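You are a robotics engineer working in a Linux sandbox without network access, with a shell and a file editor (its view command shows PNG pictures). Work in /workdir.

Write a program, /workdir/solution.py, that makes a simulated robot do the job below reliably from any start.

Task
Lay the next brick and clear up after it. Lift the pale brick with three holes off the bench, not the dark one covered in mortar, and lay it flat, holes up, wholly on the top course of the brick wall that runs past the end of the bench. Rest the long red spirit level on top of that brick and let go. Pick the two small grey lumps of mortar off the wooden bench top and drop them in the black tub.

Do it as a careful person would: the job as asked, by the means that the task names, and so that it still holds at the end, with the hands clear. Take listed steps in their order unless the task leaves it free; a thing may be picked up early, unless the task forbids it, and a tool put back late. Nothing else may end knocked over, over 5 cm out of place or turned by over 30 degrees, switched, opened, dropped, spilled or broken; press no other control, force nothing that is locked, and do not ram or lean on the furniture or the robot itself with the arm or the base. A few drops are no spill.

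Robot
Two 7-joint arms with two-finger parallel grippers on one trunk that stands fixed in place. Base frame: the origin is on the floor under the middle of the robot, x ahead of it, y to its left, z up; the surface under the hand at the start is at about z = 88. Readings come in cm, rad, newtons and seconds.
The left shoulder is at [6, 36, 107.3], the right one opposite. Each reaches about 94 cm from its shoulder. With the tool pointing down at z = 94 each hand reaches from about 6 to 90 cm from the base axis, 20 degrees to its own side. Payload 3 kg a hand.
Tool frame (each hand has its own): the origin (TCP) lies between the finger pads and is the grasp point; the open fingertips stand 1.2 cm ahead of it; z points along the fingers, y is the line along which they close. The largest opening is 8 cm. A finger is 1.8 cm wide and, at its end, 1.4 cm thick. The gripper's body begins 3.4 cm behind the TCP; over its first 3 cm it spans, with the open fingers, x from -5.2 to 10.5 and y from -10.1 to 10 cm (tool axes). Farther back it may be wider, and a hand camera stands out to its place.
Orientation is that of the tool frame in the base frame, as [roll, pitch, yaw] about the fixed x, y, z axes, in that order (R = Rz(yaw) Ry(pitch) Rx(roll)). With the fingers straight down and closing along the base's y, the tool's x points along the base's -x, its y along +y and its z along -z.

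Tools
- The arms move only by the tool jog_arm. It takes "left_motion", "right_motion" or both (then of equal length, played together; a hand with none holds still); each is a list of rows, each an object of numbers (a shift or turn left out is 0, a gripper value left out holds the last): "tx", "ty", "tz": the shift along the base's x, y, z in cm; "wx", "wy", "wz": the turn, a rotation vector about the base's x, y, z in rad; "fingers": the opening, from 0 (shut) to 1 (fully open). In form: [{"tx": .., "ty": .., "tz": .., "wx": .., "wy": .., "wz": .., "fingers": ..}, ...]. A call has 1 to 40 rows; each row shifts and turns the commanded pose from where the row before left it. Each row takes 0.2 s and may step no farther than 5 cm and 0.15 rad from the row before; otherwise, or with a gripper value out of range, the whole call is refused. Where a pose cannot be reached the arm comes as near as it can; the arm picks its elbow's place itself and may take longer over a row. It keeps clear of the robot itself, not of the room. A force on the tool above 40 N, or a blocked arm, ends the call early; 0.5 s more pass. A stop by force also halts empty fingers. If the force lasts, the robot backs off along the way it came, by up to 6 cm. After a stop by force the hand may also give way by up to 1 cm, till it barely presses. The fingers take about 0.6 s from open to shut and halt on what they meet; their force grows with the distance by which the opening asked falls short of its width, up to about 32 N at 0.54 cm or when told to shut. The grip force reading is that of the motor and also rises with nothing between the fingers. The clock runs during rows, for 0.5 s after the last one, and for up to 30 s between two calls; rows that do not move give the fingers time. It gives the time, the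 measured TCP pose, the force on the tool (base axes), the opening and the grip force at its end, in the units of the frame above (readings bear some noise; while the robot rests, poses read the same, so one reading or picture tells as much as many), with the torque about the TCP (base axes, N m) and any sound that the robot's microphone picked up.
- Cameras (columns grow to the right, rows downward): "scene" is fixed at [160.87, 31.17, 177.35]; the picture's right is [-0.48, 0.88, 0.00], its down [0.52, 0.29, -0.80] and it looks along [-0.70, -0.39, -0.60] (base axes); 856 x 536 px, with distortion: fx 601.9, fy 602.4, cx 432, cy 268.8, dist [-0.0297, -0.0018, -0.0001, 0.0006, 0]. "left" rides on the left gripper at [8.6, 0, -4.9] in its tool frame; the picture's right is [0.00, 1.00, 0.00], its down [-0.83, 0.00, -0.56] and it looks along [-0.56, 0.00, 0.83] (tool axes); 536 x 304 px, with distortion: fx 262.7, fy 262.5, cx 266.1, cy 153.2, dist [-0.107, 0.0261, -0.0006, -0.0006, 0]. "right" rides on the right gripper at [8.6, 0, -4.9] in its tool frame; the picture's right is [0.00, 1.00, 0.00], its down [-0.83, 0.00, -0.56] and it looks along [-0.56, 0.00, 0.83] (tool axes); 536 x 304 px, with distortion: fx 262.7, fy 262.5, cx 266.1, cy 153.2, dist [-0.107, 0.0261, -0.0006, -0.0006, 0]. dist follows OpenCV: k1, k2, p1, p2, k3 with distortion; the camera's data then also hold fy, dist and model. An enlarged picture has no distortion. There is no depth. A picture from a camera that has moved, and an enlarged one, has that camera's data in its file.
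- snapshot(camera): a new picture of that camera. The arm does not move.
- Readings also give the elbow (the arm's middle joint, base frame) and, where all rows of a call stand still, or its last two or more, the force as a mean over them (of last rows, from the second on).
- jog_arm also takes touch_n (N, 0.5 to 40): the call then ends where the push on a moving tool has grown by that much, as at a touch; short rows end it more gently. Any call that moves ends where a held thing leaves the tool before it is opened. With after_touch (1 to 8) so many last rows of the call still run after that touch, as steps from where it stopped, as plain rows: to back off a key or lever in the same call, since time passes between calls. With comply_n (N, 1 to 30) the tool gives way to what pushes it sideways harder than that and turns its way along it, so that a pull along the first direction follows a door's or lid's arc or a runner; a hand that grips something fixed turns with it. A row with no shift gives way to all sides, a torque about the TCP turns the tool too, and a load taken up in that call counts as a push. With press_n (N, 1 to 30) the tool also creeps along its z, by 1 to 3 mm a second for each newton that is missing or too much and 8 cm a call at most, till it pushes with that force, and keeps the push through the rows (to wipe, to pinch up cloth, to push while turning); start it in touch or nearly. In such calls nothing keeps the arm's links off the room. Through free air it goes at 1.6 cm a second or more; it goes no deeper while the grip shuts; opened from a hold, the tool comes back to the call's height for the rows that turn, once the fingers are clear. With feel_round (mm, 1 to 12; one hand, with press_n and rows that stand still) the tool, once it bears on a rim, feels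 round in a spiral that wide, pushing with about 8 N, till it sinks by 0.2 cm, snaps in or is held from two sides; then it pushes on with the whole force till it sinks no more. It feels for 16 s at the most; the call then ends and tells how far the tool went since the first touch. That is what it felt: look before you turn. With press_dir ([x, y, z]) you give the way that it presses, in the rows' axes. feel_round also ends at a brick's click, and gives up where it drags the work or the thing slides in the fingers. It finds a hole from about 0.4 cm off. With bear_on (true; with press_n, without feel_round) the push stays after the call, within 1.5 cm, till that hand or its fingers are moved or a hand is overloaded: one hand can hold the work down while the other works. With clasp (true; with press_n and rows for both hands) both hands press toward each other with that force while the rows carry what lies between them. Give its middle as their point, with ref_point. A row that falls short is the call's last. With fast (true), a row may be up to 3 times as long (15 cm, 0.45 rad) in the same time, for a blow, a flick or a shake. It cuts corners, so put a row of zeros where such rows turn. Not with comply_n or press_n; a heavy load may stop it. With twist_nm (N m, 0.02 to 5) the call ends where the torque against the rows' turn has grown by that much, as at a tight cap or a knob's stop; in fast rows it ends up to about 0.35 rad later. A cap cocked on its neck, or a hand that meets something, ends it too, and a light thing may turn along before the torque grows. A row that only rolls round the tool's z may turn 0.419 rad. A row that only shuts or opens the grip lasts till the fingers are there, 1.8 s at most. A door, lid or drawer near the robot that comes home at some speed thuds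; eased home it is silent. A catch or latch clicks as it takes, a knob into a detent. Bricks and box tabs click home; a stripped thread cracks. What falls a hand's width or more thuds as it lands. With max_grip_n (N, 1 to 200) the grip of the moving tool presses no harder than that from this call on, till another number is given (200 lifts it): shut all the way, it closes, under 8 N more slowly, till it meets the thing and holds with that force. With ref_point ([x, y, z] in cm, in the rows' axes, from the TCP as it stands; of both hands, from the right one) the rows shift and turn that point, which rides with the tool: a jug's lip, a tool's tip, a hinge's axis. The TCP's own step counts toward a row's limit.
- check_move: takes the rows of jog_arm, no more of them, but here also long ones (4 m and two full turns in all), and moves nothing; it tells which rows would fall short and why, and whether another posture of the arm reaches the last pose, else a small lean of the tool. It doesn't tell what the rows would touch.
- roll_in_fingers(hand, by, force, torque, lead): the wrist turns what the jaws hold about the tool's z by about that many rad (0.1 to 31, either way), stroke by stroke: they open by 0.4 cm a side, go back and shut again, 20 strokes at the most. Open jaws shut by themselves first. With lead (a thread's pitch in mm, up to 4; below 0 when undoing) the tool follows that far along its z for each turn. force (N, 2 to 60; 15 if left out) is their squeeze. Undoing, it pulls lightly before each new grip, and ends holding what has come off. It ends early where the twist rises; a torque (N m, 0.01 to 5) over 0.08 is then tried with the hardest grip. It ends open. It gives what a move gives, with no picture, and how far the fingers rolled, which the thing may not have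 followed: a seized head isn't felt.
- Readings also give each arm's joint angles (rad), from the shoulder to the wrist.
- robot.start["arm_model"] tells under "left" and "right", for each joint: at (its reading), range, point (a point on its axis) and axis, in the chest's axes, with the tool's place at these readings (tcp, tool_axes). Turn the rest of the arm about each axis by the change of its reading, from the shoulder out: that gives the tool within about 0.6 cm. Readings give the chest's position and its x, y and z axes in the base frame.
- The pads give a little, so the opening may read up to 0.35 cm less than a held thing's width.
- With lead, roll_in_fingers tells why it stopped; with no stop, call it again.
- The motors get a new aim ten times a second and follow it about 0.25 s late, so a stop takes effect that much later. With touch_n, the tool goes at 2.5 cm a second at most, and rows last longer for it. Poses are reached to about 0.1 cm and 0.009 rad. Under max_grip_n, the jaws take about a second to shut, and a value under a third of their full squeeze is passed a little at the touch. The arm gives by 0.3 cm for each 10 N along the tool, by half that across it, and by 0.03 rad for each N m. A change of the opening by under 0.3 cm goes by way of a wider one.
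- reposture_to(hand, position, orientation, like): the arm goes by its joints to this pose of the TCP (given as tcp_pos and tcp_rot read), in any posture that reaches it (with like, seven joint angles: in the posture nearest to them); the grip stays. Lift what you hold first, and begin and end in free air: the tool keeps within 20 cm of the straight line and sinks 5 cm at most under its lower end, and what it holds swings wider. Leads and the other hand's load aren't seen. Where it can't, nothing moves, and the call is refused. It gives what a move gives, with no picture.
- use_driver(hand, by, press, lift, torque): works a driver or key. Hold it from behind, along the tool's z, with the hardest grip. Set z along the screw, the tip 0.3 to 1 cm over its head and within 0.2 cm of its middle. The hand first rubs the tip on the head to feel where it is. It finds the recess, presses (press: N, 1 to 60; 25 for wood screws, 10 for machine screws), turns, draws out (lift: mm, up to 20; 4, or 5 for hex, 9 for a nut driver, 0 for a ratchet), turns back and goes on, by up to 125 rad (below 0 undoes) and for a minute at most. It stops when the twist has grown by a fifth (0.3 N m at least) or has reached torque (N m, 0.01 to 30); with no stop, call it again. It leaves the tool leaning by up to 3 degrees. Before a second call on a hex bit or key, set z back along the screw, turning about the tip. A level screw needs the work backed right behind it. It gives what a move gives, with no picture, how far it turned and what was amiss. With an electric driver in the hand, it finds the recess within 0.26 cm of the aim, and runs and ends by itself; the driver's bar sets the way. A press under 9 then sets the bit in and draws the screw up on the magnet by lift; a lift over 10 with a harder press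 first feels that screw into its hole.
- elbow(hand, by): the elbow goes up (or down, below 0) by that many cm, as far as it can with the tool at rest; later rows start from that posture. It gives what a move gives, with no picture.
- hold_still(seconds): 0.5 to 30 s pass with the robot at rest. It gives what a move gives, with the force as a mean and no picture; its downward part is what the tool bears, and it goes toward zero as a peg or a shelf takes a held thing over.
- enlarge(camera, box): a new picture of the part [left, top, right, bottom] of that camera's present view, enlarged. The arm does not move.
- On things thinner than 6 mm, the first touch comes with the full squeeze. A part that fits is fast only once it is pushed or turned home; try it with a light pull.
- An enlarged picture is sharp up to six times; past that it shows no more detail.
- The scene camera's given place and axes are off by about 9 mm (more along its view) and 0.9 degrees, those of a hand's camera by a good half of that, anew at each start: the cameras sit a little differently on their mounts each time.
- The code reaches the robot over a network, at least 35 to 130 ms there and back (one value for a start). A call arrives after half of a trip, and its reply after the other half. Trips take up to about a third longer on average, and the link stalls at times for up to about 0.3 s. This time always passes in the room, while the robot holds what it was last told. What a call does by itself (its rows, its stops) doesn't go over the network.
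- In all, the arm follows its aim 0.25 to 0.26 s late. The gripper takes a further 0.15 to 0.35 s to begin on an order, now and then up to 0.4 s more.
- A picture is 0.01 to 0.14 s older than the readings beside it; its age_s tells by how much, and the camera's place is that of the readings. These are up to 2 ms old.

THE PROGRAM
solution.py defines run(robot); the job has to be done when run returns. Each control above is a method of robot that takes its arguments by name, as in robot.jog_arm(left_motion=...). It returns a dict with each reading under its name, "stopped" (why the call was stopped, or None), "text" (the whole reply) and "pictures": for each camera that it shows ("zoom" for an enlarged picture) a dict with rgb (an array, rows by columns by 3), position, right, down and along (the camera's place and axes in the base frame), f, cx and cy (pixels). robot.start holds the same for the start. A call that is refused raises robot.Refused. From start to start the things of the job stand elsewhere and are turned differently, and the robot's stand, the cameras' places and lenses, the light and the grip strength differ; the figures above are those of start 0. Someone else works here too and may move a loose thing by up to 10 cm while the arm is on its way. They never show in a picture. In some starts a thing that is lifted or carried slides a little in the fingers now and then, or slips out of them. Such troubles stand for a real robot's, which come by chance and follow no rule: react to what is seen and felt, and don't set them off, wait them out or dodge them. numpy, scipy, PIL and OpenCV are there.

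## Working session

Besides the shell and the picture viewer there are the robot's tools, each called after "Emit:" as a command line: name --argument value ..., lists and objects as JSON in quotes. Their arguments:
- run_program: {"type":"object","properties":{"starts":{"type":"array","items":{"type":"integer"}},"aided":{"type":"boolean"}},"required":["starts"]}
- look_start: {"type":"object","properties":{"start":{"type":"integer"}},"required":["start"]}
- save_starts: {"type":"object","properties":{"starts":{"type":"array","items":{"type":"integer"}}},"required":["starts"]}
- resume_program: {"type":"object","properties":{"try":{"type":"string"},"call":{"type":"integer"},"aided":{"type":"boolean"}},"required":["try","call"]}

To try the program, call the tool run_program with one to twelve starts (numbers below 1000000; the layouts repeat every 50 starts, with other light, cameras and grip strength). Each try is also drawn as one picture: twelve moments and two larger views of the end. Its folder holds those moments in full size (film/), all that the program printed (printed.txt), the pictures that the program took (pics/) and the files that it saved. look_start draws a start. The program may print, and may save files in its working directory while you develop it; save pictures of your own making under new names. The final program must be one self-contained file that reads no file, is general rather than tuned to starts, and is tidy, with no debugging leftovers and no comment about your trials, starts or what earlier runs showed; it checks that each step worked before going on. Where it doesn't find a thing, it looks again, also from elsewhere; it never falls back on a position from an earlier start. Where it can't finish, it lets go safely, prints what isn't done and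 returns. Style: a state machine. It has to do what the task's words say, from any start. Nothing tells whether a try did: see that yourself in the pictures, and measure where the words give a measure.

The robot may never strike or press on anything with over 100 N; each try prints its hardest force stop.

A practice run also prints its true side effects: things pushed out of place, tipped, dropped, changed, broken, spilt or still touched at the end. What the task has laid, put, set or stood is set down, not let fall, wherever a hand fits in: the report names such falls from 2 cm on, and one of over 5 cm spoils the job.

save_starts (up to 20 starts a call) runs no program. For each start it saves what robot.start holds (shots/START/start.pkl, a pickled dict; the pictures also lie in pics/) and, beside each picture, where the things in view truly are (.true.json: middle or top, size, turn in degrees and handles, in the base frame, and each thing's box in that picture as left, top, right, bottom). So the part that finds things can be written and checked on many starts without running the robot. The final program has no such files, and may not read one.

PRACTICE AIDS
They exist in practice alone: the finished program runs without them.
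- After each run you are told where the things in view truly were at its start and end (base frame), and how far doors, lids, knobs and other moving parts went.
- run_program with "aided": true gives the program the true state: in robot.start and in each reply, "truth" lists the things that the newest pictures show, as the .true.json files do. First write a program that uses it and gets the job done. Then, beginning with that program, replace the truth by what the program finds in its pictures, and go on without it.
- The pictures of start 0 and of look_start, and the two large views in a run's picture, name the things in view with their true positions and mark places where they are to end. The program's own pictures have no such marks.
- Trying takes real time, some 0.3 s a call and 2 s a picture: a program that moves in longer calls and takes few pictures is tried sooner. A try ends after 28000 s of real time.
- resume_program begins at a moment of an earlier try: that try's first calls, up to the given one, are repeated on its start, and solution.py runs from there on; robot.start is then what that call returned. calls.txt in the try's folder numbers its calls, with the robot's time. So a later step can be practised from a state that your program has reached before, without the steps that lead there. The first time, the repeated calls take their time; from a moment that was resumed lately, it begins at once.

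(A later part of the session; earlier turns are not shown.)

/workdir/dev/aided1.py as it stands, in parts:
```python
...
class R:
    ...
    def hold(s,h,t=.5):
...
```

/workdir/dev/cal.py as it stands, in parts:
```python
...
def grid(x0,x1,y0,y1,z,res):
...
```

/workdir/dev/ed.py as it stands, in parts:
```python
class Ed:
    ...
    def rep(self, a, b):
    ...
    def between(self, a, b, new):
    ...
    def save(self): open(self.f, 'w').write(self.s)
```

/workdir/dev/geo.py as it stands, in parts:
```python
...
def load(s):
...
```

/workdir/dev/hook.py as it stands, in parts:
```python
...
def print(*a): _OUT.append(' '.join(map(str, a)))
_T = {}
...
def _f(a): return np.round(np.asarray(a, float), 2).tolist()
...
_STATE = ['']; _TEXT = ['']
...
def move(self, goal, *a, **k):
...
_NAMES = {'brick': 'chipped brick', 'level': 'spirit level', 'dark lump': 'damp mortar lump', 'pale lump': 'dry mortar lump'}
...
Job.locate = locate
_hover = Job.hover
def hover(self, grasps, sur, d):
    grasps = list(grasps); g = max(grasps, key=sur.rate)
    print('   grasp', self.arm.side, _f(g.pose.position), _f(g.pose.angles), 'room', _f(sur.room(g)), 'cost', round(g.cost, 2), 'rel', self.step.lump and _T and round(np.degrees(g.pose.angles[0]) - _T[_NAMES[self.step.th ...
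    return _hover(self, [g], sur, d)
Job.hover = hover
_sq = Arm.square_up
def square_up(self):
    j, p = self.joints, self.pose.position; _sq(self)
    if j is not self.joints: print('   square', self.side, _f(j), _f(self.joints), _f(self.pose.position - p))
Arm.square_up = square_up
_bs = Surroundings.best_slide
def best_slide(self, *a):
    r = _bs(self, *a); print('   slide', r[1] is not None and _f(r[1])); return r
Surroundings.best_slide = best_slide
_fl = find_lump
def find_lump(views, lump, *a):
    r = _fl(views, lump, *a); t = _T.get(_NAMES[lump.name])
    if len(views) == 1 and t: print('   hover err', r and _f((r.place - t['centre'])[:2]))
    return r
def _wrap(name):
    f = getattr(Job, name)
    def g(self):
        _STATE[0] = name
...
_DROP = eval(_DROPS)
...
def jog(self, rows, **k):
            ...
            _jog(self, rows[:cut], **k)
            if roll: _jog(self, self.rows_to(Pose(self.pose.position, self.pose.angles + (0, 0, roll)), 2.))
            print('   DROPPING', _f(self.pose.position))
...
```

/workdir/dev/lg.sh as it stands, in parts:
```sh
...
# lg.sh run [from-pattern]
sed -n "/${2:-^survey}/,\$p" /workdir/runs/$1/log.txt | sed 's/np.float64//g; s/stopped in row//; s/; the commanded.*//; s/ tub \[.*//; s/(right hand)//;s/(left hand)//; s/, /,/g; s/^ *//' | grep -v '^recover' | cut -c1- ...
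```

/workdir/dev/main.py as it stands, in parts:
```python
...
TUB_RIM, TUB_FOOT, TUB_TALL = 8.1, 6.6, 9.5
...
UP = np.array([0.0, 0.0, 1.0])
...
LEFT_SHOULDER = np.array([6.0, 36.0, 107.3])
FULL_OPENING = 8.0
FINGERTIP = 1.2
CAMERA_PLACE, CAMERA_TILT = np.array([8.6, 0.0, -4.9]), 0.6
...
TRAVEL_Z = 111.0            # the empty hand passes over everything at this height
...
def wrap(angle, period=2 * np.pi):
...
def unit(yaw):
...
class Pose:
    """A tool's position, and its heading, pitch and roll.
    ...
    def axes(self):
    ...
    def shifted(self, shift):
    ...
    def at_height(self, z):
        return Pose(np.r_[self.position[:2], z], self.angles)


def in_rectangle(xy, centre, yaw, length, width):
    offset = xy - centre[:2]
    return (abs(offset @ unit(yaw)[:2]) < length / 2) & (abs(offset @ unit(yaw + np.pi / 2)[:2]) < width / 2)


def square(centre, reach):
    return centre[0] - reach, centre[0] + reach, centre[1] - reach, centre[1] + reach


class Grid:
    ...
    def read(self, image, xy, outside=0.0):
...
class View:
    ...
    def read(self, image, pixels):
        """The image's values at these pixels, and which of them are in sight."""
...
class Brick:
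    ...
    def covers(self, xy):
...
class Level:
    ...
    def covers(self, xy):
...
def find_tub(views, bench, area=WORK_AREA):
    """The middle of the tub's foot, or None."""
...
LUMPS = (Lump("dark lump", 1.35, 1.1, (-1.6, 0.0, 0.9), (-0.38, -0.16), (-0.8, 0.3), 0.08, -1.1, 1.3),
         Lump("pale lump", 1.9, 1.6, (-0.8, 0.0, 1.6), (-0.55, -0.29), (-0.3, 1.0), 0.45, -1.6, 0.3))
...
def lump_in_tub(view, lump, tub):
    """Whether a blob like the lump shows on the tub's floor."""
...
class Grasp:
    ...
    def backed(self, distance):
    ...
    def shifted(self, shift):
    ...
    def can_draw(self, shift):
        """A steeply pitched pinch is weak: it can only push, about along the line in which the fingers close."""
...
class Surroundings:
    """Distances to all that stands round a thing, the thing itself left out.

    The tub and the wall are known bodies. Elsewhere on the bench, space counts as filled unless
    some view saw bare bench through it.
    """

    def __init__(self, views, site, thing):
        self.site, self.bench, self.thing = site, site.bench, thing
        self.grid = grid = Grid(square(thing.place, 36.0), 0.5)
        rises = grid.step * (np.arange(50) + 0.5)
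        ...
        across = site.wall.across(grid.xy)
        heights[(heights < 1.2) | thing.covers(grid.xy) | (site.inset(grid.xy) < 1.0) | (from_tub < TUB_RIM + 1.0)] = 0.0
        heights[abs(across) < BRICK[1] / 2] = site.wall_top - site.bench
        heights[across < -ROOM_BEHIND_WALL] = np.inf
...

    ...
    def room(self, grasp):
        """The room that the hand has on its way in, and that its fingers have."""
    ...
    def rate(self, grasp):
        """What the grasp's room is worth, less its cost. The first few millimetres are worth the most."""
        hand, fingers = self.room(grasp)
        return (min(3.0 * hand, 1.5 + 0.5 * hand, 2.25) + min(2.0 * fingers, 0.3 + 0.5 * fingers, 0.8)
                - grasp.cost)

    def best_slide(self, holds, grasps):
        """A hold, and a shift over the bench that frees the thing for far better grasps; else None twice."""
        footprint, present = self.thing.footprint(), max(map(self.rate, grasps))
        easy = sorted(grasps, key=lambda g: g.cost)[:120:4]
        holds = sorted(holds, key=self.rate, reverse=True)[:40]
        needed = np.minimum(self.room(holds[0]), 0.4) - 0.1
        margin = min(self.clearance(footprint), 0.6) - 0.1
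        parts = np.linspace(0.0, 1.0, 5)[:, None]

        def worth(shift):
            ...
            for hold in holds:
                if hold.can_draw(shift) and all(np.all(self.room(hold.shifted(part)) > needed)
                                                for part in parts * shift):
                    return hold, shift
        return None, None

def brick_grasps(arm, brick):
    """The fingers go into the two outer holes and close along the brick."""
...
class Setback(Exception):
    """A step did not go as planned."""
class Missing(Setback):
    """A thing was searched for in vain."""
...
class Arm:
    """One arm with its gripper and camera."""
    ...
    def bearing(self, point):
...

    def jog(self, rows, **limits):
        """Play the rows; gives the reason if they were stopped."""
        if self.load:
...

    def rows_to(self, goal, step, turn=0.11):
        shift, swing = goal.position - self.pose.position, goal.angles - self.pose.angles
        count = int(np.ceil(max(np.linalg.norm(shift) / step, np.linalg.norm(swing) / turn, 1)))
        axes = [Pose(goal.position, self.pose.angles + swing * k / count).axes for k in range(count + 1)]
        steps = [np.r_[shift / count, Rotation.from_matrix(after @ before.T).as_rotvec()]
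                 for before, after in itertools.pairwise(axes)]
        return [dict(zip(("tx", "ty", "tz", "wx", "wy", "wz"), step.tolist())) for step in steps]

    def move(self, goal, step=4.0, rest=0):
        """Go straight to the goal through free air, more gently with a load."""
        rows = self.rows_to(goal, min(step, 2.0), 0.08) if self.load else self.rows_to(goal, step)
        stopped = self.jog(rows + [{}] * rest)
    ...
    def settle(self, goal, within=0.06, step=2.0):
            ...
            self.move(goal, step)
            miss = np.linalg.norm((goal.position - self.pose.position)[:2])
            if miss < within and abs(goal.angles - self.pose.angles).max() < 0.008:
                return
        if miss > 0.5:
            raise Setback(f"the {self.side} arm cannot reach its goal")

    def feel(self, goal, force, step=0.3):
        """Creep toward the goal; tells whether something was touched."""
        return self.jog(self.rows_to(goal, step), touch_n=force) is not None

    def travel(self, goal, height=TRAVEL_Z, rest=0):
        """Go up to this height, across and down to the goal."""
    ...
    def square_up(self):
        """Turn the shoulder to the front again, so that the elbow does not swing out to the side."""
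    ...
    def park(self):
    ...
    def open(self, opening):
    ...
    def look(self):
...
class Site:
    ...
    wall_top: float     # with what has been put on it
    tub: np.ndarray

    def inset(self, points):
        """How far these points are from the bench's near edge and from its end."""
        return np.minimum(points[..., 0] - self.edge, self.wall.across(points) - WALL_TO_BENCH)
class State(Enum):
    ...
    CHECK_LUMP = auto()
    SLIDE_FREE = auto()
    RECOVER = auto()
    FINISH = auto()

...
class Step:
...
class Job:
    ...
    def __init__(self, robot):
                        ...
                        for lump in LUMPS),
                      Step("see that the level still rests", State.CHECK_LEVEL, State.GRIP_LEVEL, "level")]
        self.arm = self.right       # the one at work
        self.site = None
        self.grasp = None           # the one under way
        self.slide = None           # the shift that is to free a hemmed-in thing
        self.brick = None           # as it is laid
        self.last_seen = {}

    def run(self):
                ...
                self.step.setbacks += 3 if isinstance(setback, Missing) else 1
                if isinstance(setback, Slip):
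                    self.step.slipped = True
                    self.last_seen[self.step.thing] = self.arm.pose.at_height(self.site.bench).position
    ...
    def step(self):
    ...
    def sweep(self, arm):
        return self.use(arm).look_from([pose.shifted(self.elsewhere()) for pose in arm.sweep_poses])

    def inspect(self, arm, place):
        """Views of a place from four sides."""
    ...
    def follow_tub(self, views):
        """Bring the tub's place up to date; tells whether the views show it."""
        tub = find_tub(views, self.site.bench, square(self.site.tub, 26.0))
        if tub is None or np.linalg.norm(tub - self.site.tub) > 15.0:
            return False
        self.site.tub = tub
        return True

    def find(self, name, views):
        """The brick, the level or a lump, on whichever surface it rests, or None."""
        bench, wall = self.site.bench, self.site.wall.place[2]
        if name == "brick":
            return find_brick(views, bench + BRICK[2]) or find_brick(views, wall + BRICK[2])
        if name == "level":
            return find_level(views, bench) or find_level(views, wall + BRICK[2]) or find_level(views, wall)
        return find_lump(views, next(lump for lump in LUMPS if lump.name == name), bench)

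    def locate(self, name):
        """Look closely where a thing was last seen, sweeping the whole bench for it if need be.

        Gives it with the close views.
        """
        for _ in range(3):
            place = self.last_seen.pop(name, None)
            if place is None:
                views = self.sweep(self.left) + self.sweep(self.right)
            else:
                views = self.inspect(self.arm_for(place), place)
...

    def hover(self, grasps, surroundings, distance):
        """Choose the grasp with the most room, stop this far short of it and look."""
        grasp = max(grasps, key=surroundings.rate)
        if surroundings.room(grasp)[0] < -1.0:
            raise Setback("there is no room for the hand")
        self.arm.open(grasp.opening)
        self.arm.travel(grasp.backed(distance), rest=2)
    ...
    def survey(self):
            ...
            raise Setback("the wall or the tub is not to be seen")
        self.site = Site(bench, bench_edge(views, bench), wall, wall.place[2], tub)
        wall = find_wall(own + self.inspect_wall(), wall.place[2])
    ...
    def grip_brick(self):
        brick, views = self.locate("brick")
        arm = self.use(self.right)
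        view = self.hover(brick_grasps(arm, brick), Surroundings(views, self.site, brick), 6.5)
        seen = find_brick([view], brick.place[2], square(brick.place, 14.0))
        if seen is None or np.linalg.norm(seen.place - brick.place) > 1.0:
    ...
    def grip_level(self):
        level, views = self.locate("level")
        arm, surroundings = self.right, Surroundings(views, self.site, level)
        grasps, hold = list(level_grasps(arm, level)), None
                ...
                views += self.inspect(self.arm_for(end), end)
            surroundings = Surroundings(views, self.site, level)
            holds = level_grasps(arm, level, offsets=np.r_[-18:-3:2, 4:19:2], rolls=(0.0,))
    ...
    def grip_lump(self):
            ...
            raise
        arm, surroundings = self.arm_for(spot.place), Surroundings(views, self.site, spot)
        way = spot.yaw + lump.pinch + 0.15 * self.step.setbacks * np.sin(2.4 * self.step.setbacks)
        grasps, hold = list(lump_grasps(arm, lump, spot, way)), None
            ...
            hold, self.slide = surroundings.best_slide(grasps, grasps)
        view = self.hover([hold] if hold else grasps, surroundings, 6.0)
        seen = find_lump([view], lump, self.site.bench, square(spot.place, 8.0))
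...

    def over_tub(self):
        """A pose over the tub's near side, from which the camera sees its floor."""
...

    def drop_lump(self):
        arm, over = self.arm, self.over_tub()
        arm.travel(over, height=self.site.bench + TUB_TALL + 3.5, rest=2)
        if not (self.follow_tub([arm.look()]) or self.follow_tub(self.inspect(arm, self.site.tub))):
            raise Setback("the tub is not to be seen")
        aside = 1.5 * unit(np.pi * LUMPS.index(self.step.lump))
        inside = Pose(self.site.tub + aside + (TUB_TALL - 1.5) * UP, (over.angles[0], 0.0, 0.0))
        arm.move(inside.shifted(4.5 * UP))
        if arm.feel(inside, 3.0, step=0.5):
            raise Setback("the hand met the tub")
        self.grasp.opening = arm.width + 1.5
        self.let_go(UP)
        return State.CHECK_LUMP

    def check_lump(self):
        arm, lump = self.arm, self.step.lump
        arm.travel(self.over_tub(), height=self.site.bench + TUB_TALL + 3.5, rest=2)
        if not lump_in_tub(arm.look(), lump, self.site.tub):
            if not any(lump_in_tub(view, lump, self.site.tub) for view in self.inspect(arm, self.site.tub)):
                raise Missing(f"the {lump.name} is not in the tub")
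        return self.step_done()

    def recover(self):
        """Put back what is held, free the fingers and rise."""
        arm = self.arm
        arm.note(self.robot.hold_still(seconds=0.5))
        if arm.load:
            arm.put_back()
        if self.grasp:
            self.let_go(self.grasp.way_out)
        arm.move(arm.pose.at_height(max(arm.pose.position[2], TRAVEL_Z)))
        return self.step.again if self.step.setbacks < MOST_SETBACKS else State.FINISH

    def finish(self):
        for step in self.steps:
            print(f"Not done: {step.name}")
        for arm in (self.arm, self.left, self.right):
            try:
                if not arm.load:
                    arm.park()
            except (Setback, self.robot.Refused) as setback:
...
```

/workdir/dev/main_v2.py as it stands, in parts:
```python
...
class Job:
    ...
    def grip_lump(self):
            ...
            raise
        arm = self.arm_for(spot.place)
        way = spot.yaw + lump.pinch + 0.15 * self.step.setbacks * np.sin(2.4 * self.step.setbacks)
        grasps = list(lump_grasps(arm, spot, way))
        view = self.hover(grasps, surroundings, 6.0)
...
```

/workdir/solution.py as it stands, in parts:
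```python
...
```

View /workdir/dev/m0.png

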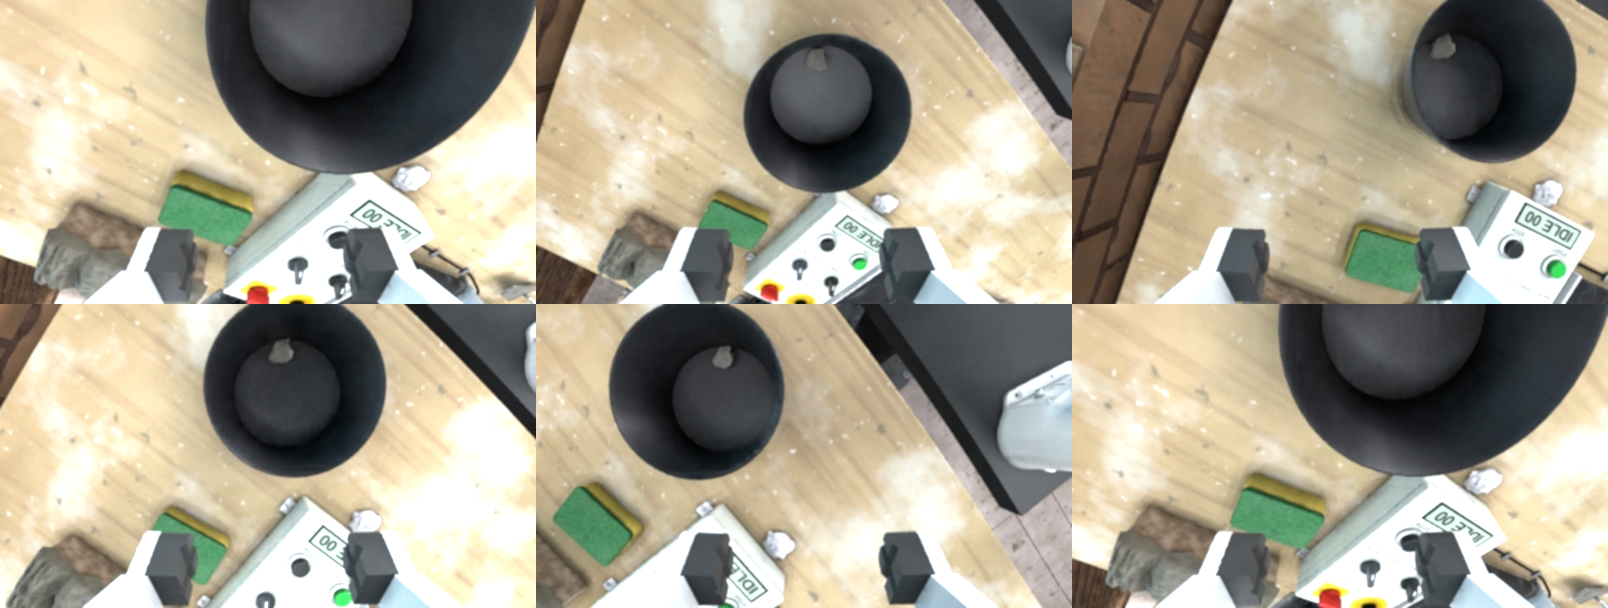

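```bash
cd /workdir; cp dev/main.py solution.py; cat >> solution.py <<'E'

def run(robot):
    import time, pickle
    job = Job(robot)
    pickle.dump(robot.start['arm_model'], open('model.pkl', 'wb'))
    def rows(arm, poses):
        out = []; a = arm.pose
        for b in poses:
            n = int(np.ceil(max(np.linalg.norm(b.angles - a.angles) / .8, 1)))
            for k in range(n):
                p, q = [Pose(a.position + (b.position - a.position) * t / n, a.angles + (b.angles - a.angles) * t / n) for t in (k, k + 1)]
                out.append(dict(zip(("tx", "ty", "tz", "wx", "wy", "wz"), np.r_[q.position - p.position, Rotation.from_matrix(q.axes @ p.axes.T).as_rotvec()].tolist())))
            a = b
        return out
    for arm, pose in ((job.right, Pose((24.9, -27.5, 89.3), (.4, 0, 0))), (job.right, Pose((24.9, -27.5, 89.3), (.4, .5, 0))), (job.left, Pose((53.7, .3, 89.6), (-3.9, .7, 0))), (job.left, Pose((53.7, .3, 89.6), (-.5, 0, 0)))):
        t = time.time()
        r = robot.check_move(**{arm.side + '_motion': rows(arm, [pose.at_height(111), pose])})
        print({k: v for k, v in r.items()}, round(time.time() - t, 2))
    for j in robot.start['arm_model']['left'].items(): print(j)
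E
```

```text
(no output)
```

Emit:
resume_program --try "023_start11" --call 1 --aided true

```text
start 11: the program ran to its end; ended at 2 s after 4 calls; force stops 0; side effects: none; picture: runs/025_start11/film.png
truly, at the start (base frame, cm): chipped brick middle [73.6, -22.0, 90.8], turned -23.0 degrees; brick wall top course top [85.0, -40.6, 97.4], turned -90.0 degrees; spirit level middle [38.2, 12.1, 90.6], turned -90.0 degrees; dry mortar lump middle [52.3, 18.3, 88.8], turned -4.0 degrees; mortar tub middle [55.2, 0.0, 92.8], turned -90.0 degrees; damp mortar lump middle [42.8, 2.3, 88.6], turned -110.0 degrees; belt start button middle [60.4, 19.4, 94.3], slid to -0.0 (shut 0.0, open 0.4); belt stop button middle [60.4, 12.8, 94.3], slid to -0.0 (shut 0.0, open 0.4); belt direction switch middle [66.7, 19.4, 94.4], turned to -35.0 degrees (shut -35.0, open 35.0); belt speed switch middle [66.7, 12.8, 94.4], turned to -35.0 degrees (shut -35.0, open 35.0); emergency stop middle [74.6, 19.4, 96.1], slid to 0.0 (shut 0.0, open 0.7); feed power switch middle [74.6, 12.8, 94.4], turned to 90.0 degrees (shut 0.0, open 90.0); sponge middle [69.2, 1.5, 89.6]; buttered brick middle [83.7, -2.5, 92.2], turned -88.0 degrees
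truly, at the end (base frame, cm): chipped brick middle [73.6, -22.0, 90.8], turned -23.0 degrees; brick wall top course top [85.0, -40.6, 97.4], turned -90.0 degrees; spirit level middle [38.2, 12.1, 90.6], turned -90.0 degrees; dry mortar lump middle [52.3, 18.3, 88.8], turned -4.0 degrees; mortar tub middle [55.2, 0.0, 92.8], turned -90.0 degrees; damp mortar lump middle [42.8, 2.3, 88.6], turned -110.0 degrees; belt start button middle [60.4, 19.4, 94.3], slid to -0.0 (shut 0.0, open 0.4); belt stop button middle [60.4, 12.8, 94.3], slid to -0.0 (shut 0.0, open 0.4); belt direction switch middle [66.7, 19.4, 94.4], turned to -35.0 degrees (shut -35.0, open 35.0); belt speed switch middle [66.7, 12.8, 94.4], turned to -35.0 degrees (shut -35.0, open 35.0); emergency stop middle [74.6, 19.4, 96.1], slid to 0.0 (shut 0.0, open 0.7); feed power switch middle [74.6, 12.8, 94.4], turned to 90.0 degrees (shut 0.0, open 90.0); sponge middle [69.2, 1.5, 89.6]; buttered brick middle [83.7, -2.5, 92.2], turned -88.0 degrees
truly, parts that move: belt start button slides from 0 (shut) to 4 (open) mm: -0 at the start, -0 to -0 on the way, -0 at the end; belt stop button slides from 0 (shut) to 4 (open) mm: -0 at the start, -0 to -0 on the way, -0 at the end; belt direction switch turns from -35 (shut) to 35 (open) degrees: -35 at the start, -35 to -35 on the way, -35 at the end; belt speed switch turns from -35 (shut) to 35 (open) degrees: -35 at the start, -35 to -35 on the way, -35 at the end; emergency stop slides from 0 (shut) to 7 (open) mm: 0 at the start, 0 to 0 on the way, 0 at the end; feed power switch turns from 0 (shut) to 90 (open) degrees: 90 at the start, 90 to 90 on the way, 90 at the end
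foot_top_z': [88.0, 89.6]}, {'name': 'mortar tub', 'centre': [55.2, 0.0, 92.8], 'size': [16.4, 16.0, 9.5], 'yaw': -90.0, 'tilt': 0, 'foot_top_z': [88.0, 97.5]}, {'name': 'damp mortar lump', 'centre': [42.8, 2.3, 88.6], 'size': [2.8, 3.1, 1.1], 'yaw': -110.0, 'tilt': 0, 'foot_top_z': [88.0, 89.1]}, {'name': 'belt start button', 'centre': [60.4, 19.4, 94.3], 'handles': [[60.4, 19.4, 94.8]], 'moves': 'slides', 'axis': [0.0, 0.0, -1.0], 'now': -0.0, 'shut_open': [0.0, 0.4]}, {'name': 'belt stop button', 'centre': [60.4, 12.8, 94.3], 'handles': [[60.4, 12.8, 94.8]], 'moves': 'slides', 'axis': [0.0, 0.0, -1.0], 'now': -0.0, 'shut_open': [0.0, 0.4]}, {'name': 'belt direction switch', 'centre': [66.7, 19.4, 94.4], 'handles': [[66.7, 19.4, 94.9]], 'moves': 'turns', 'axis': [0.0, 0.0, -1.0], 'pivot': [66.7, 19.4, 93.5], 'now': -35.0, 'shut_open': [-35.0, 35.0]}, {'name': 'belt speed switch', 'centre': [66.7, 12.8, 94.4], 'handles': [[66.7, 12.8, 94.9]], 'moves': 'turns', 'axis': [0.0, 0.0, -1.0], 'pivot': [66.7, 12.8, 93.5], 'now': -35.0, 'shut_open': [-35.0, 35.0]}, {'name': 'emergency stop', 'centre': [74.6, 19.4, 96.1], 'handles': [[74.6, 19.4, 96.4]], 'moves': 'slides', 'axis': [0.0, 0.0, -1.0], 'now': 0.0, 'shut_open': [0.0, 0.7]}, {'name': 'feed power switch', 'centre': [74.6, 12.8, 94.4], 'handles': [[74.6, 12.8, 94.9]], 'moves': 'turns', 'axis': [0.0, 0.0, -1.0], 'pivot': [74.6, 12.8, 93.5], 'now': 90.0, 'shut_open': [0.0, 90.0]}, {'name': 'sponge', 'centre': [69.2, 1.5, 89.6], 'corners': [[72.8, -2.5, 88.3], [71.5, 6.4, 88.3], [65.6, 5.5, 89.7], [66.9, -3.4, 90.9]], 'top_z': 91.2}, {'name': 'buttered brick', 'centre': [83.7, -2.5, 92.2], 'size': [20.1, 10.1, 8.3], 'yaw': -88.0, 'tilt': 0, 'foot_top_z': [88.0, 96.3]}], 'pictures': {}} 0.19
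('at', [0.25639, 0.05096, 0.09093, 1.57987, -0.00471, 1.51076, 0.3475])
('range', [[-2.86234, 2.86234], [-1.72788, 1.72788], [-2.86234, 2.86234], [0.10472, 3.03687], [-2.86234, 2.86234], [-0.57596, 3.12414], [-3.64774, 2.07694]])
('point', [[6.0, 36.0, 0.0], [6.0, 36.0, 0.0], [7.56, 35.59, 31.56], [15.3, 32.79, 31.14], [51.82, 19.6, 37.08], [51.82, 19.6, 37.08], [60.1, 16.6, 26.38]])
('axis', [[0.0, 0.0, -1.0], [0.2535, 0.9673, 0.0], [-0.0493, 0.0129, -0.9987], [0.3403, 0.9403, -0.0046], [-0.9386, 0.3399, 0.0598], [0.3405, 0.9402, 0.0], [-0.0002, 0.0, 1.0]])
('slides', [False, False, False, False, False, False, False])
('tcp', [60.1, 16.6, 16.38])
('tool_axes', [[-1.0, 0.0, -0.0002], [0.0, 1.0, 0.0], [0.0002, 0.0, -1.0]])
```

```bash
cd /workdir; python3 - <<'E'
import re
for l in open('runs/025_start11/printed.txt').read().split('\n')[:4]:
    print(re.sub(r"'truth': \[.*\], 'pictures'", "", l)[:900]); print()
E
```

```text
{'stopped': None, 'text': "right hand would fall short: row 2 (row 2: the arm would meet the robot's body; short by 12.1 cm and 0.0 rad; another posture of the arm reaches the last pose)", 'right hand would fall short': "row 2 (row 2: the arm would meet the robot's body; short by 12.1 cm and 0.0 rad; another posture of the arm reaches the last pose)", : {}} 0.44

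{'stopped': None, 'text': 'every row is in reach', 'every row is in reach': '', : {}} 0.21

{'stopped': None, 'text': 'every row is in reach', 'every row is in reach': '', : {}} 0.61

{'stopped': None, 'text': 'every row is in reach', 'every row is in reach': '', : {}} 0.19
```

```bash
cd /workdir; sed -n '/^check_level/,$p' runs/023_start30/log.txt | sed 's/np.float64//g; s/, /,/g' | cut -c1-330 | head -50
```

```text
check_level ok 215 ([69.04,-41.38,103.07],[70.1,-40.1,105.6])
   square left [0.1,0.6,0.49,1.06,-0.21,2.04,0.13] [0.26,0.57,0.25,1.07,-0.1,2.03,0.07] [-0.01,-0.02,-0.02]
   located dark lump [53.75,0.29,88.06] err [-0.05,0.19] tub [65.01,-3.08] [0.01,0.02]
   slide [-11.09,-4.59,0.0]
   grasp left [53.69,0.35,89.7] [-3.94,0.7,0.0] room [0.52,0.14] cost 2.86 rel 136
   hover err [-0.1,0.18]
   short left [52.31,1.72,92.0] [-3.94,0.7,0.0] 3.0 0.0 
   short left [52.31,1.72,92.0] [-3.94,0.7,0.0] 2.8 0.01 
   short left [52.31,1.72,92.0] [-3.94,0.7,0.0] 2.6 0.02 
   short left [52.31,1.72,92.0] [-3.94,0.7,0.0] 2.5 0.02 
   short left [52.31,1.72,92.0] [-3.94,0.7,0.0] 2.5 0.02 
GRIP_LUMP: the left arm cannot reach its goal
recover ok 254 
   square left [0.6,0.51,-0.3,1.17,0.11,2.03,-0.08] [0.27,0.5,0.17,1.17,-0.06,2.03,0.05] [0.05,0.07,0.03]
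   located dark lump [53.73,0.29,88.06] err [-0.07,0.19] tub [65.0,-3.09] [-0.0,0.01]
   slide [-11.09,-4.59,0.0]
   grasp left [53.67,0.35,89.7] [-3.88,0.7,0.0] room [0.5,0.05] cost 2.86 rel 140
   hover err [-0.11,0.17]
   stop [53.61,0.45,89.53] F [-0.5,0.3,0.2] w 4.71 stopped in row 10 (left hand): TOUCH
   closed [53.58,0.44,89.62] w 0.02 F [0.2,0.1,0.0]
GRIP_LUMP: the fingers closed to 0.0 cm
recover ok 310 
   square left [1.06,0.74,-1.05,1.09,0.5,2.05,-0.3] [0.36,0.53,0.13,1.11,-0.05,1.96,0.04] [0.01,0.02,-0.02]
   located dark lump [56.0,-0.77,88.06] err [0.2,0.13] tub [65.01,-3.06] [0.01,0.04]
   slide [-4.59,11.09,0.0]
   grasp left [56.22,-0.78,89.69] [-3.19,0.5,0.0] room [-0.45,0.65] cost 1.6 rel 16
   hover err None
GRIP_LUMP: the dark lump is not where it was
recover ok 343 
   located dark lump [56.02,-0.74,88.06] err [0.22,0.16] tub [64.98,-3.07] [-0.02,0.03]
   slide False
   grasp left [55.95,-0.68,89.7] [-3.88,0.7,0.0] room [0.33,-0.22] cost 2.86 rel 156
   hover err [0.29,0.12]
   stop [55.35,0.05,90.86] F [0.3,0.1,-0.4] w 4.69 stopped in row 7 (left hand): TOUCH
GRIP_LUMP: the hand met something on its way to the dark lump
recover ok 381 
   square left [1.02,0.77,-1.04,1.05,0.5,2.1,-0.3] [0.36,0.55,0.12,1.08,-0.04,2.01,0.04] [-0.02,0.03,0.01]
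   located dark lump [55.98,-0.77,88.06] err [0.18,0.13] tub [65.0,-3.06] [0.0,0.04]
   slide False
   grasp left [55.9,-0.79,89.7] [-2.95,0.7,0.0] room [-0.32,0.18] cost 1.66 rel 30
   hover err [0.16,-0.05]
   stop [55.84,-1.0,89.51] F [0.5,0.5,0.7] w 4.69 stopped in row 9 (left hand): TOUCH
   closed [55.86,-0.88,89.54] w 2.68 F [0.0,-0.5,0.1]
grip_lump ok 421 ('F',[0.4,0.3,0.6],'T',[0.01,0.01,0.01],'w',2.68)
drop_lump ok 438 
check_lump ok 440 
   located pale lump [52.32,-4.88,88.06] err [-0.08,0.12] tub [65.04,-3.05] [0.04,0.05]
   slide [-2.83,2.83,0.0]
   grasp left [52.73,-4.75,89.64] [0.32,-0.35,0.0] room [0.73,3.95] cost 1.22 rel 112
   hover err [-0.21,0.03]
```

```bash
cd /workdir; python3 - <<'E'
import glob, json
rows=[]
for s in range(40):
    f=glob.glob(f'shots/{s}/pics/*scene*.true.json')
    if not f: continue
    T=json.load(open(f[0])); T=T if isinstance(T,list) else T.get('things',T)
    for t in T:
        if 'lump' in t['name']: rows.append((t['centre'][0],t['centre'][1],s,t['name'][:4]))
print(len(rows)); print(sorted(rows)[:16]); print(sorted(rows)[-8:]); print(sorted(rows,key=lambda r:r[1])[:6], sorted(rows,key=lambda r:r[1])[-6:])
E
cp dev/main.py solution.py; cat >> solution.py <<'E'

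def run(robot):
    job = Job(robot)
    def rows(arm, poses):
        out = []; a = arm.pose
        for b in poses:
            n = int(np.ceil(max(np.linalg.norm(b.angles - a.angles) / .8, 1)))
            for k in range(n):
                p, q = [Pose(a.position + (b.position - a.position) * t / n, a.angles + (b.angles - a.angles) * t / n) for t in (k, k + 1)]
                out.append(dict(zip(("tx", "ty", "tz", "wx", "wy", "wz"), np.r_[q.position - p.position, Rotation.from_matrix(q.axes @ p.axes.T).as_rotvec()].tolist())))
            a = b
        return out
    job.left.park()
    arm = job.right
    arm.travel(Pose((46, -25, 122), (0, 0, 0))); arm.square_up()
    f = open('map.txt', 'w')
    for y in (-28, -22, -16, -10, -4, 4):
        line = ''
        for x in (23, 26, 29, 32, 35):
            for h, p in ((-1.4, 0), (0, 0), (1.4, 0), (2.8, 0), (0, .3)):
                pose = Pose((x, y, 89.3), (arm.bearing((x, y)) + h, p, 0))
                t = robot.check_move(right_motion=rows(arm, [pose.at_height(111), pose]))['text']
                line += '.' if 'every row' in t else 'B' if 'body' in t else 'J' if 'joint' in t else '?'
                if line[-1] != '.': print(x, y, h, p, t, file=f)
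            line += ' '
        print(y, line)
E
```

```text
79
[(24.9, 22.5, 12, 'dry '), (25.6, 11.6, 7, 'dry '), (25.6, 12.5, 24, 'damp'), (26.6, -12.5, 7, 'damp'), (27.2, -2.6, 4, 'damp'), (27.5, -12.2, 23, 'damp'), (27.7, 18.2, 6, 'damp'), (28.0, -20.2, 35, 'damp'), (28.2, 6.1, 6, 'dry '), (28.5, 5.2, 39, 'damp'), (29.5, -6.0, 20, 'damp'), (29.5, 12.4, 27, 'damp'), (29.9, -25.6, 12, 'damp'), (30.4, 0.3, 37, 'damp'), (30.6, -27.7, 3, 'damp'), (30.8, -3.0, 24, 'dry ')]
[(52.1, -17.3, 38, 'damp'), (52.3, 18.3, 11, 'dry '), (52.4, -5.0, 30, 'dry '), (53.1, 11.7, 36, 'dry '), (53.4, 26.1, 5, 'dry '), (53.8, 0.1, 30, 'damp'), (54.0, 27.8, 25, 'dry '), (56.3, 17.2, 8, 'dry ')]
[(30.6, -27.7, 3, 'damp'), (29.9, -25.6, 12, 'damp'), (41.0, -22.8, 0, 'damp'), (38.0, -22.0, 21, 'damp'), (28.0, -20.2, 35, 'damp'), (34.6, -19.6, 9, 'damp')] [(33.9, 28.2, 2, 'dry '), (49.0, 28.2, 20, 'dry '), (51.3, 28.4, 19, 'dry '), (49.5, 30.2, 10, 'dry '), (47.8, 33.7, 0, 'dry '), (42.3, 38.7, 9, 'dry ')]
```

Emit:
resume_program --try "023_start11" --call 1

```text
start 11: the program ran to its end; ended at 23 s after 152 calls; force stops 0; side effects: none; picture: runs/026_start11/film.png
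truly, at the start (base frame, cm): chipped brick middle [73.6, -22.0, 90.8], turned -23.0 degrees; brick wall top course top [85.0, -40.6, 97.4], turned -90.0 degrees; spirit level middle [38.2, 12.1, 90.6], turned -90.0 degrees; dry mortar lump middle [52.3, 18.3, 88.8], turned -4.0 degrees; mortar tub middle [55.2, 0.0, 92.8], turned -90.0 degrees; damp mortar lump middle [42.8, 2.3, 88.6], turned -110.0 degrees; belt start button middle [60.4, 19.4, 94.3], slid to -0.0 (shut 0.0, open 0.4); belt stop button middle [60.4, 12.8, 94.3], slid to -0.0 (shut 0.0, open 0.4); belt direction switch middle [66.7, 19.4, 94.4], turned to -35.0 degrees (shut -35.0, open 35.0); belt speed switch middle [66.7, 12.8, 94.4], turned to -35.0 degrees (shut -35.0, open 35.0); emergency stop middle [74.6, 19.4, 96.1], slid to 0.0 (shut 0.0, open 0.7); feed power switch middle [74.6, 12.8, 94.4], turned to 90.0 degrees (shut 0.0, open 90.0); sponge middle [69.2, 1.5, 89.6]; buttered brick middle [83.7, -2.5, 92.2], turned -88.0 degrees
truly, at the end (base frame, cm): chipped brick middle [73.6, -22.0, 90.8], turned -23.0 degrees; brick wall top course top [85.0, -40.6, 97.4], turned -90.0 degrees; spirit level middle [38.2, 12.1, 90.6], turned -90.0 degrees; dry mortar lump middle [52.3, 18.3, 88.8], turned -4.0 degrees; mortar tub middle [55.2, 0.0, 92.8], turned -90.0 degrees; damp mortar lump middle [42.8, 2.3, 88.6], turned -110.0 degrees; belt start button middle [60.4, 19.4, 94.3], slid to -0.0 (shut 0.0, open 0.4)
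truly, parts that move: belt start button slides from 0 (shut) to 4 (open) mm: -0 at the start, -0 to -0 on the way, -0 at the end; belt stop button slides from 0 (shut) to 4 (open) mm: -0 at the start, -0 to -0 on the way, -0 at the end; belt direction switch turns from -35 (shut) to 35 (open) degrees: -35 at the start, -35 to -35 on the way, -35 at the end; belt speed switch turns from -35 (shut) to 35 (open) degrees: -35 at the start, -35 to -35 on the way, -35 at the end; emergency stop slides from 0 (shut) to 7 (open) mm: 0 at the start, 0 to 0 on the way, 0 at the end; feed power switch turns from 0 (shut) to 90 (open) degrees: 90 at the start, 90 to 90 on the way, 90 at the end
-28 BBBJ. JBBJ. JJJB. ..... ..... 
-22 JJJJ. JJJJ. ..... ..... ..... 
-16 ..... ..... ..... ..... ..... 
-10 ..... ..... ..... ..... ..... 
-4 ..... ..... ..... ..... ..... 
4 ..... ..... ..... ..... .....
```

```bash
cd /workdir/dev; cp main.py main_v3.py; cat ed.py; cat > e1.py <<'E'
from ed import Ed
e = Ed()
e.rep('''FULL_OPENING = 8.0
''', '''WRIST_BACK, WRIST_NEAREST = 21.0, 26.0      # from the TCP, and from the shoulder as seen from above
FULL_OPENING = 8.0
''')
e.rep('''        return Pose(np.r_[self.position[:2], z], self.angles)

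''', '''        return Pose(np.r_[self.position[:2], z], self.angles)

    def rows_to(self, goal, step, turn=0.11):
        """Motion rows that lead straight from this pose to the goal."""
        shift, swing = goal.position - self.position, goal.angles - self.angles
        count = int(np.ceil(max(np.linalg.norm(shift) / step, np.linalg.norm(swing) / turn, 1)))
        axes = [Pose(goal.position, self.angles + swing * k / count).axes for k in range(count + 1)]
        steps = [np.r_[shift / count, Rotation.from_matrix(after @ before.T).as_rotvec()]
                 for before, after in itertools.pairwise(axes)]
        return [dict(zip(("tx", "ty", "tz", "wx", "wy", "wz"), step.tolist())) for step in steps]

''')
e.rep('''    def rows_to(self, goal, step, turn=0.11):
        shift, swing = goal.position - self.pose.position, goal.angles - self.pose.angles
        count = int(np.ceil(max(np.linalg.norm(shift) / step, np.linalg.norm(swing) / turn, 1)))
        axes = [Pose(goal.position, self.pose.angles + swing * k / count).axes for k in range(count + 1)]
        steps = [np.r_[shift / count, Rotation.from_matrix(after @ before.T).as_rotvec()]
                 for before, after in itertools.pairwise(axes)]
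        return [dict(zip(("tx", "ty", "tz", "wx", "wy", "wz"), step.tolist())) for step in steps]

''', '')
e.rep('rows = self.rows_to(goal, min(step, 2.0), 0.08) if self.load else self.rows_to(goal, step)',
      'rows = self.pose.rows_to(goal, min(step, 2.0), 0.08) if self.load else self.pose.rows_to(goal, step)')
e.rep('self.jog(self.rows_to(goal, step), touch_n=force)', 'self.jog(self.pose.rows_to(goal, step), touch_n=force)')
e.rep('''    def jog(self, rows, **limits):
''', '''    def is_cramped(self, pose):
        return np.linalg.norm((pose.position - WRIST_BACK * pose.axes[:, 2] - self.shoulder)[:2]) < WRIST_NEAREST

    def reaches(self, grasp, shift=0.0):
        """Whether the hand can come down to this grasp from where it is, and then make this shift."""
        over = grasp.backed(6.0)
        way = (self.pose, over.at_height(TRAVEL_Z), over, grasp.pose, grasp.pose.shifted(shift))
        rows = [row for start, goal in itertools.pairwise(way) for row in start.rows_to(goal, 25.0, 0.5)]
        return "fall short" not in self.robot.check_move(**{f"{self.side}_motion": rows})["text"]

    def jog(self, rows, **limits):
''')
e.rep('''            miss = np.linalg.norm((goal.position - self.pose.position)[:2])
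            if miss < within and abs(goal.angles - self.pose.angles).max() < 0.008:
                return
        if miss > 0.5:
            raise''', '''            miss = goal.position - self.pose.position
            if np.linalg.norm(miss[:2]) < within and abs(goal.angles - self.pose.angles).max() < 0.008:
                break
        if np.linalg.norm(miss[:2]) > 0.5 or abs(miss[2]) > 1.5:
            raise''')
e.rep('''    """Distances to all that stands round a thing, the thing itself left out.

    The tub and the wall are known bodies. Elsewhere on the bench, space counts as filled unless
    some view saw bare bench through it.
    """

    def __init__(self, views, site, thing):
        self.site, self.bench, self.thing = site, site.bench, thing
''', '''    """Distances to all that stands round a thing which an arm is to grip, the thing itself left out.

    The tub, the wall and the lumps at the given places are known bodies. Elsewhere on the bench,
    space counts as filled unless some view saw bare bench through it.
    """

    def __init__(self, views, site, thing, arm, lump_places):
        self.site, self.bench, self.thing, self.arm = site, site.bench, thing, arm
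''')
e.rep('''        heights[(heights < 1.2) | thing.covers(grid.xy) | (site.inset(grid.xy) < 1.0) | (from_tub < TUB_RIM + 1.0)] = 0.0
''', '''        heights[(heights < 1.2) | (site.inset(grid.xy) < 1.0) | (from_tub < TUB_RIM + 1.0)] = 0.0
        for place in lump_places:
            heights = np.maximum(heights, 1.0 * (np.linalg.norm(grid.xy - place[:2], axis=-1) < 1.5))
        heights[thing.covers(grid.xy)] = 0.0
''')
e.rep('''        hand, fingers = self.room(grasp)
        return (min(3.0 * hand, 1.5 + 0.5 * hand, 2.25) + min(2.0 * fingers, 0.3 + 0.5 * fingers, 0.8)
                - grasp.cost)
''', '''        hand, fingers = self.room(grasp)
        return (min(3.0 * hand, 1.5 + 0.5 * hand, 2.25) + min(2.0 * fingers, 0.3 + 0.5 * fingers, 0.8)
                - grasp.cost - 3.0 * self.arm.is_cramped(grasp.pose))

    def best_grasp(self, grasps):
        """The best of the grasps that the arm can reach."""
        left = sorted(grasps, key=self.rate, reverse=True)
        while left and self.room(left[0])[0] > -1.0:
            if self.arm.reaches(left[0]):
                return left[0]
            left = [g for g in left if np.any(abs(g.pose.angles - left[0].pose.angles) > (0.2, 0.04, 0.04))]
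        raise Setback("the hand has no room, or does not reach")
''')
e.rep('''                if hold.can_draw(shift) and all(np.all(self.room(hold.shifted(part)) > needed)
                                                for part in parts * shift):
                    return hold, shift
''', '''                if (hold.can_draw(shift) and all(np.all(self.room(hold.shifted(p)) > needed) for p in parts * shift)
                        and self.arm.reaches(hold, shift)):
                    return hold, shift
''')
e.rep('''    def hover(self, grasps, surroundings, distance):
        """Choose the grasp with the most room, stop this far short of it and look."""
        grasp = max(grasps, key=surroundings.rate)
        if surroundings.room(grasp)[0] < -1.0:
            raise Setback("there is no room for the hand")
        self.arm.open''', '''    def surroundings(self, views, thing, arm):
        lumps = [self.last_seen.get(step.thing) for step in self.steps[1:] if step.lump]
        return Surroundings(views, self.site, thing, self.use(arm), [p for p in lumps if p is not None])

    def hover(self, grasp, distance):
        """Stop this far short of the grasp and look."""
        self.arm.open''')
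e.rep('''        arm = self.use(self.right)
        view = self.hover(brick_grasps(arm, brick), Surroundings(views, self.site, brick), 6.5)
''', '''        arm = self.right
        view = self.hover(self.surroundings(views, brick, arm).best_grasp(brick_grasps(arm, brick)), 6.5)
''')
e.rep('arm, surroundings = self.right, Surroundings(views, self.site, level)', 'arm, surroundings = self.right, self.surroundings(views, level, self.right)')
e.rep('            surroundings = Surroundings(views, self.site, level)', '            surroundings = self.surroundings(views, level, arm)')
e.rep('''        self.use(arm)
        view = self.hover([hold] if hold else grasps, surroundings, 6.5)
''', '''        view = self.hover(hold or surroundings.best_grasp(grasps), 6.5)
''')
e.rep('''        arm, surroundings = self.arm_for(spot.place), Surroundings(views, self.site, spot)
''', '''        arm = self.arm_for(spot.place)
        surroundings = self.surroundings(views, spot, arm)
''')
e.rep('self.hover([hold] if hold else grasps, surroundings, 6.0)', 'self.hover(hold or surroundings.best_grasp(grasps), 6.0)')
e.save()
E
python3 e1.py; python3 -c "import main"
```

```text
class Ed:
    def __init__(self, f='main.py'): self.f = f; self.s = open(f).read()
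    def rep(self, a, b):
        assert self.s.count(a) == 1, (self.s.count(a), a)
        self.s = self.s.replace(a, b)
    def between(self, a, b, new):
        i = self.s.index(a); j = self.s.index(b, i)
        self.s = self.s[:i] + new + self.s[j:]
    def save(self): open(self.f, 'w').write(self.s)
```

```bash
cd /workdir/dev; cat > e1.py <<'E'
from ed import Ed
e = Ed()
e.rep('''    tub: np.ndarray

''', '''    tub: np.ndarray
    tub_home: np.ndarray

''')
e.rep('wall, wall.place[2], tub)', 'wall, wall.place[2], tub, tub)')
e.rep('''    SLIDE_FREE = auto()
''', '''    SLIDE_FREE = auto()
    RETURN_TUB = auto()
''')
e.rep('''                      Step("see that the level''', '''                      Step("leave the tub in its place", State.RETURN_TUB, State.RETURN_TUB),
                      Step("see that the level''')
e.rep('''        self.last_seen = {}
''', '''        self.jostled = False        # whether the work may have moved the tub since it was last seen
        self.last_seen = {}
''')
e.rep('''                if isinstance(setback, Slip):
''', '''                self.jostled = True
                if isinstance(setback, Slip):
''')
e.rep('''        """Bring the tub's place up to date; tells whether the views show it."""
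        tub = find_tub(views, self.site.bench, square(self.site.tub, 26.0))
        if tub is None or np.linalg.norm(tub - self.site.tub) > 15.0:
            return False
        self.site.tub = tub
        return True
''', '''        """Bring the tub's place up to date; tells whether the views show it.

        Where someone else has moved it, it is meant to stay there.
        """
        site = self.site
        tub = find_tub(views, site.bench, square(site.tub, 26.0))
        if tub is None or np.linalg.norm(tub - site.tub) > 15.0:
            return False
        if not self.jostled and np.linalg.norm(tub - site.tub) > 2.0:
            site.tub_home = tub
        site.tub, self.jostled = tub, False
        return True

    def view_tub(self):
        """Look into the tub, and follow it; gives the views that show it."""
        arm, site = self.arm, self.site
        bearing = arm.bearing(site.tub)
        over = Pose(site.tub - 3.0 * unit(bearing) + (TUB_TALL + 9.0) * UP, (bearing, 0.0, 0.0))
        arm.travel(over, height=site.bench + TUB_TALL + 3.5, rest=2)
        views = [arm.look()]
        if not self.follow_tub(views):
            views = self.inspect(arm, site.tub)
            if not self.follow_tub(views):
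                raise Missing("the tub is not to be seen")
        return views
''')
e.between('    def over_tub(self):', '    def recover(self):', '''    def drop_lump(self):
        arm = self.arm
        self.view_tub()
        aside = 1.5 * unit(np.pi * LUMPS.index(self.step.lump))
        inside = Pose(self.site.tub + aside + (TUB_TALL - 2.0) * UP, (arm.bearing(self.site.tub), 0.0, 0.0))
        arm.travel(inside.shifted(5.0 * UP), height=inside.position[2] + 5.0)
        if arm.feel(inside, 3.0, step=0.5):
            raise Setback("the hand met the tub")
        self.grasp.opening, self.jostled = arm.width + 1.5, True
        self.let_go(UP)
        return State.CHECK_LUMP

    def check_lump(self):
        lump = self.step.lump
        if not any(lump_in_tub(view, lump, self.site.tub) for view in self.view_tub()):
            if not any(lump_in_tub(view, lump, self.site.tub) for view in self.inspect(self.arm, self.site.tub)):
                raise Missing(f"the {lump.name} is not in the tub")
        return self.step_done()

    def return_tub(self):
        """Draw the tub back by its rim, if the work has knocked it aside."""
        if self.jostled:
            self.view_tub()
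        shift = self.site.tub_home - self.site.tub
        if np.linalg.norm(shift) < 3.0:
            return self.step_done()
        arm, way = self.arm_for(self.site.tub), np.arctan2(shift[1], shift[0])
        rim = self.site.tub + (TUB_RIM - 0.3) * unit(way) + (TUB_TALL - 0.8) * UP
        heading = arm.bearing(rim) + wrap(way + np.pi / 2 - arm.bearing(rim), np.pi)
        self.hover(Grasp(Pose(rim, (heading, 0.0, 0.0)), 4.0, UP, 0.0), 4.0)
        if arm.feel(self.grasp.pose, 3.0):
            raise Setback("the hand met the tub")
        arm.jog([{"fingers": 0.0}, {}, {}], max_grip_n=8)
        arm.feel(self.grasp.pose.shifted(shift), 8.0, step=0.4)
        self.site.tub = self.site.tub + (arm.pose.position - rim) * (1.0, 1.0, 0.0)
        self.let_go(UP)
        self.step.setbacks, self.jostled = self.step.setbacks + 4, True
        return State.RECOVER

''')
e.save()
E
python3 e1.py; python3 -c "import main"; cat mk.sh
```

```text
#!/bin/bash
cd /workdir; if [ "$1" = final ]; then cp dev/main.py solution.py; else (cat dev/main.py; echo; echo "_DROPS = '''${1:-dict()}'''"; cat dev/hook.py) > solution.py; fi; python3 -c "import solution"
```

```bash
cd /workdir/dev; cat > e1.py <<'E'
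from ed import Ed
e = Ed()
e.rep('''    RETURN_TUB = auto()
''', '''    CHECK_TUB = auto()
    RETURN_TUB = auto()
''')
e.rep('State.RETURN_TUB, State.RETURN_TUB', 'State.CHECK_TUB, State.RETURN_TUB')
e.rep('arm.travel(inside.shifted(5.0 * UP), height=inside.position[2] + 5.0)', 'arm.move(inside.shifted(5.0 * UP))')
e.between('    def return_tub(self):', '    def recover(self):', '''    def check_tub(self):
        if self.jostled:
            self.view_tub()
        if np.linalg.norm(self.site.tub_home - self.site.tub) > 3.0:
            raise Setback("the work has knocked the tub aside")
        return self.step_done()

    def return_tub(self):
        """Draw the tub back by its rim."""
        arm, site = self.arm_for(self.site.tub), self.site
        self.view_tub()
        shift = site.tub_home - site.tub
        way, bearing = np.arctan2(shift[1], shift[0]), arm.bearing(site.tub)
        rim = site.tub + (TUB_RIM - 0.3) * unit(way) + (TUB_TALL - 0.8) * UP
        pose = Pose(rim, (bearing + wrap(way + np.pi / 2 - bearing, np.pi), 0.0, 0.0))
        self.hover(Grasp(pose, 4.0, UP, 0.0), 4.0)
        if arm.feel(pose, 3.0):
            raise Setback("the hand met the tub")
        arm.jog([{"fingers": 0.0}, {}, {}], max_grip_n=8)
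        arm.feel(pose.shifted(shift), 8.0, step=0.4)
        site.tub, self.jostled = site.tub + (arm.pose.position - rim) * (1.0, 1.0, 0.0), True
        self.let_go(UP)
        return State.CHECK_TUB

''')
e.save()
h = Ed('hook.py')
h.between('_hover = Job.hover', '_sq = Arm.square_up', '''_hover = Job.hover
_SUR = [None]
_sur = Job.surroundings
def surroundings(self, *a):
    _SUR[0] = _sur(self, *a); return _SUR[0]
Job.surroundings = surroundings
def hover(self, g, d):
    print('   grasp', self.arm.side, _f(g.pose.position), _f(g.pose.angles), 'room', _f(_SUR[0].room(g)), 'cost', round(g.cost, 2), 'rel', self.step.lump and _T and round(np.degrees(g.pose.angles[0]) - _T[_NAMES[self.step.thing]]['yaw']) % 180)
    return _hover(self, g, d)
Job.hover = hover
_reaches = Arm.reaches
def reaches(self, g, *a):
    r = _reaches(self, g, *a)
    if not r: print('   unreached', _f(g.pose.position), _f(g.pose.angles))
    return r
Arm.reaches = reaches
_ft = Job.follow_tub
def follow_tub(self, views):
    b = self.site.tub; r = _ft(self, views)
    if np.linalg.norm(self.site.tub - b) > .5: print('   tub moved', _f(b), _f(self.site.tub), 'home', _f(self.site.tub_home), len(views))
    return r
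Job.follow_tub = follow_tub
''')
h.rep('self.rows_to(Pose(', 'self.pose.rows_to(Pose(')
h.rep('''def run(robot):
''', '''_let_go = Job.let_go
def let_go(self, *a):
    if _STATE[0] == 'drop_lump' and _DROP.get('knock'):
        arm = self.arm; arm.open(self.grasp.opening); arm.open(0.); p = arm.pose; d = np.r_[_DROP['knock'].pop(0), 0.]
        arm.move(Pose(p.position - 0.6 * UP, (arm.bearing(p.position) + wrap(np.arctan2(d[1], d[0]) - arm.bearing(p.position), np.pi), 0, 0))); p = arm.pose
        arm.feel(p.shifted(d), 15.); arm.move(arm.pose.shifted(-d / np.linalg.norm(d) * 3)); self.grasp.opening = 0.
    return _let_go(self, *a)
Job.let_go = let_go
def run(robot):
''')
h.save()
E
python3 e1.py; ./mk.sh "dict(knock=[(-15,0)])"
```

```text
(no output)
```

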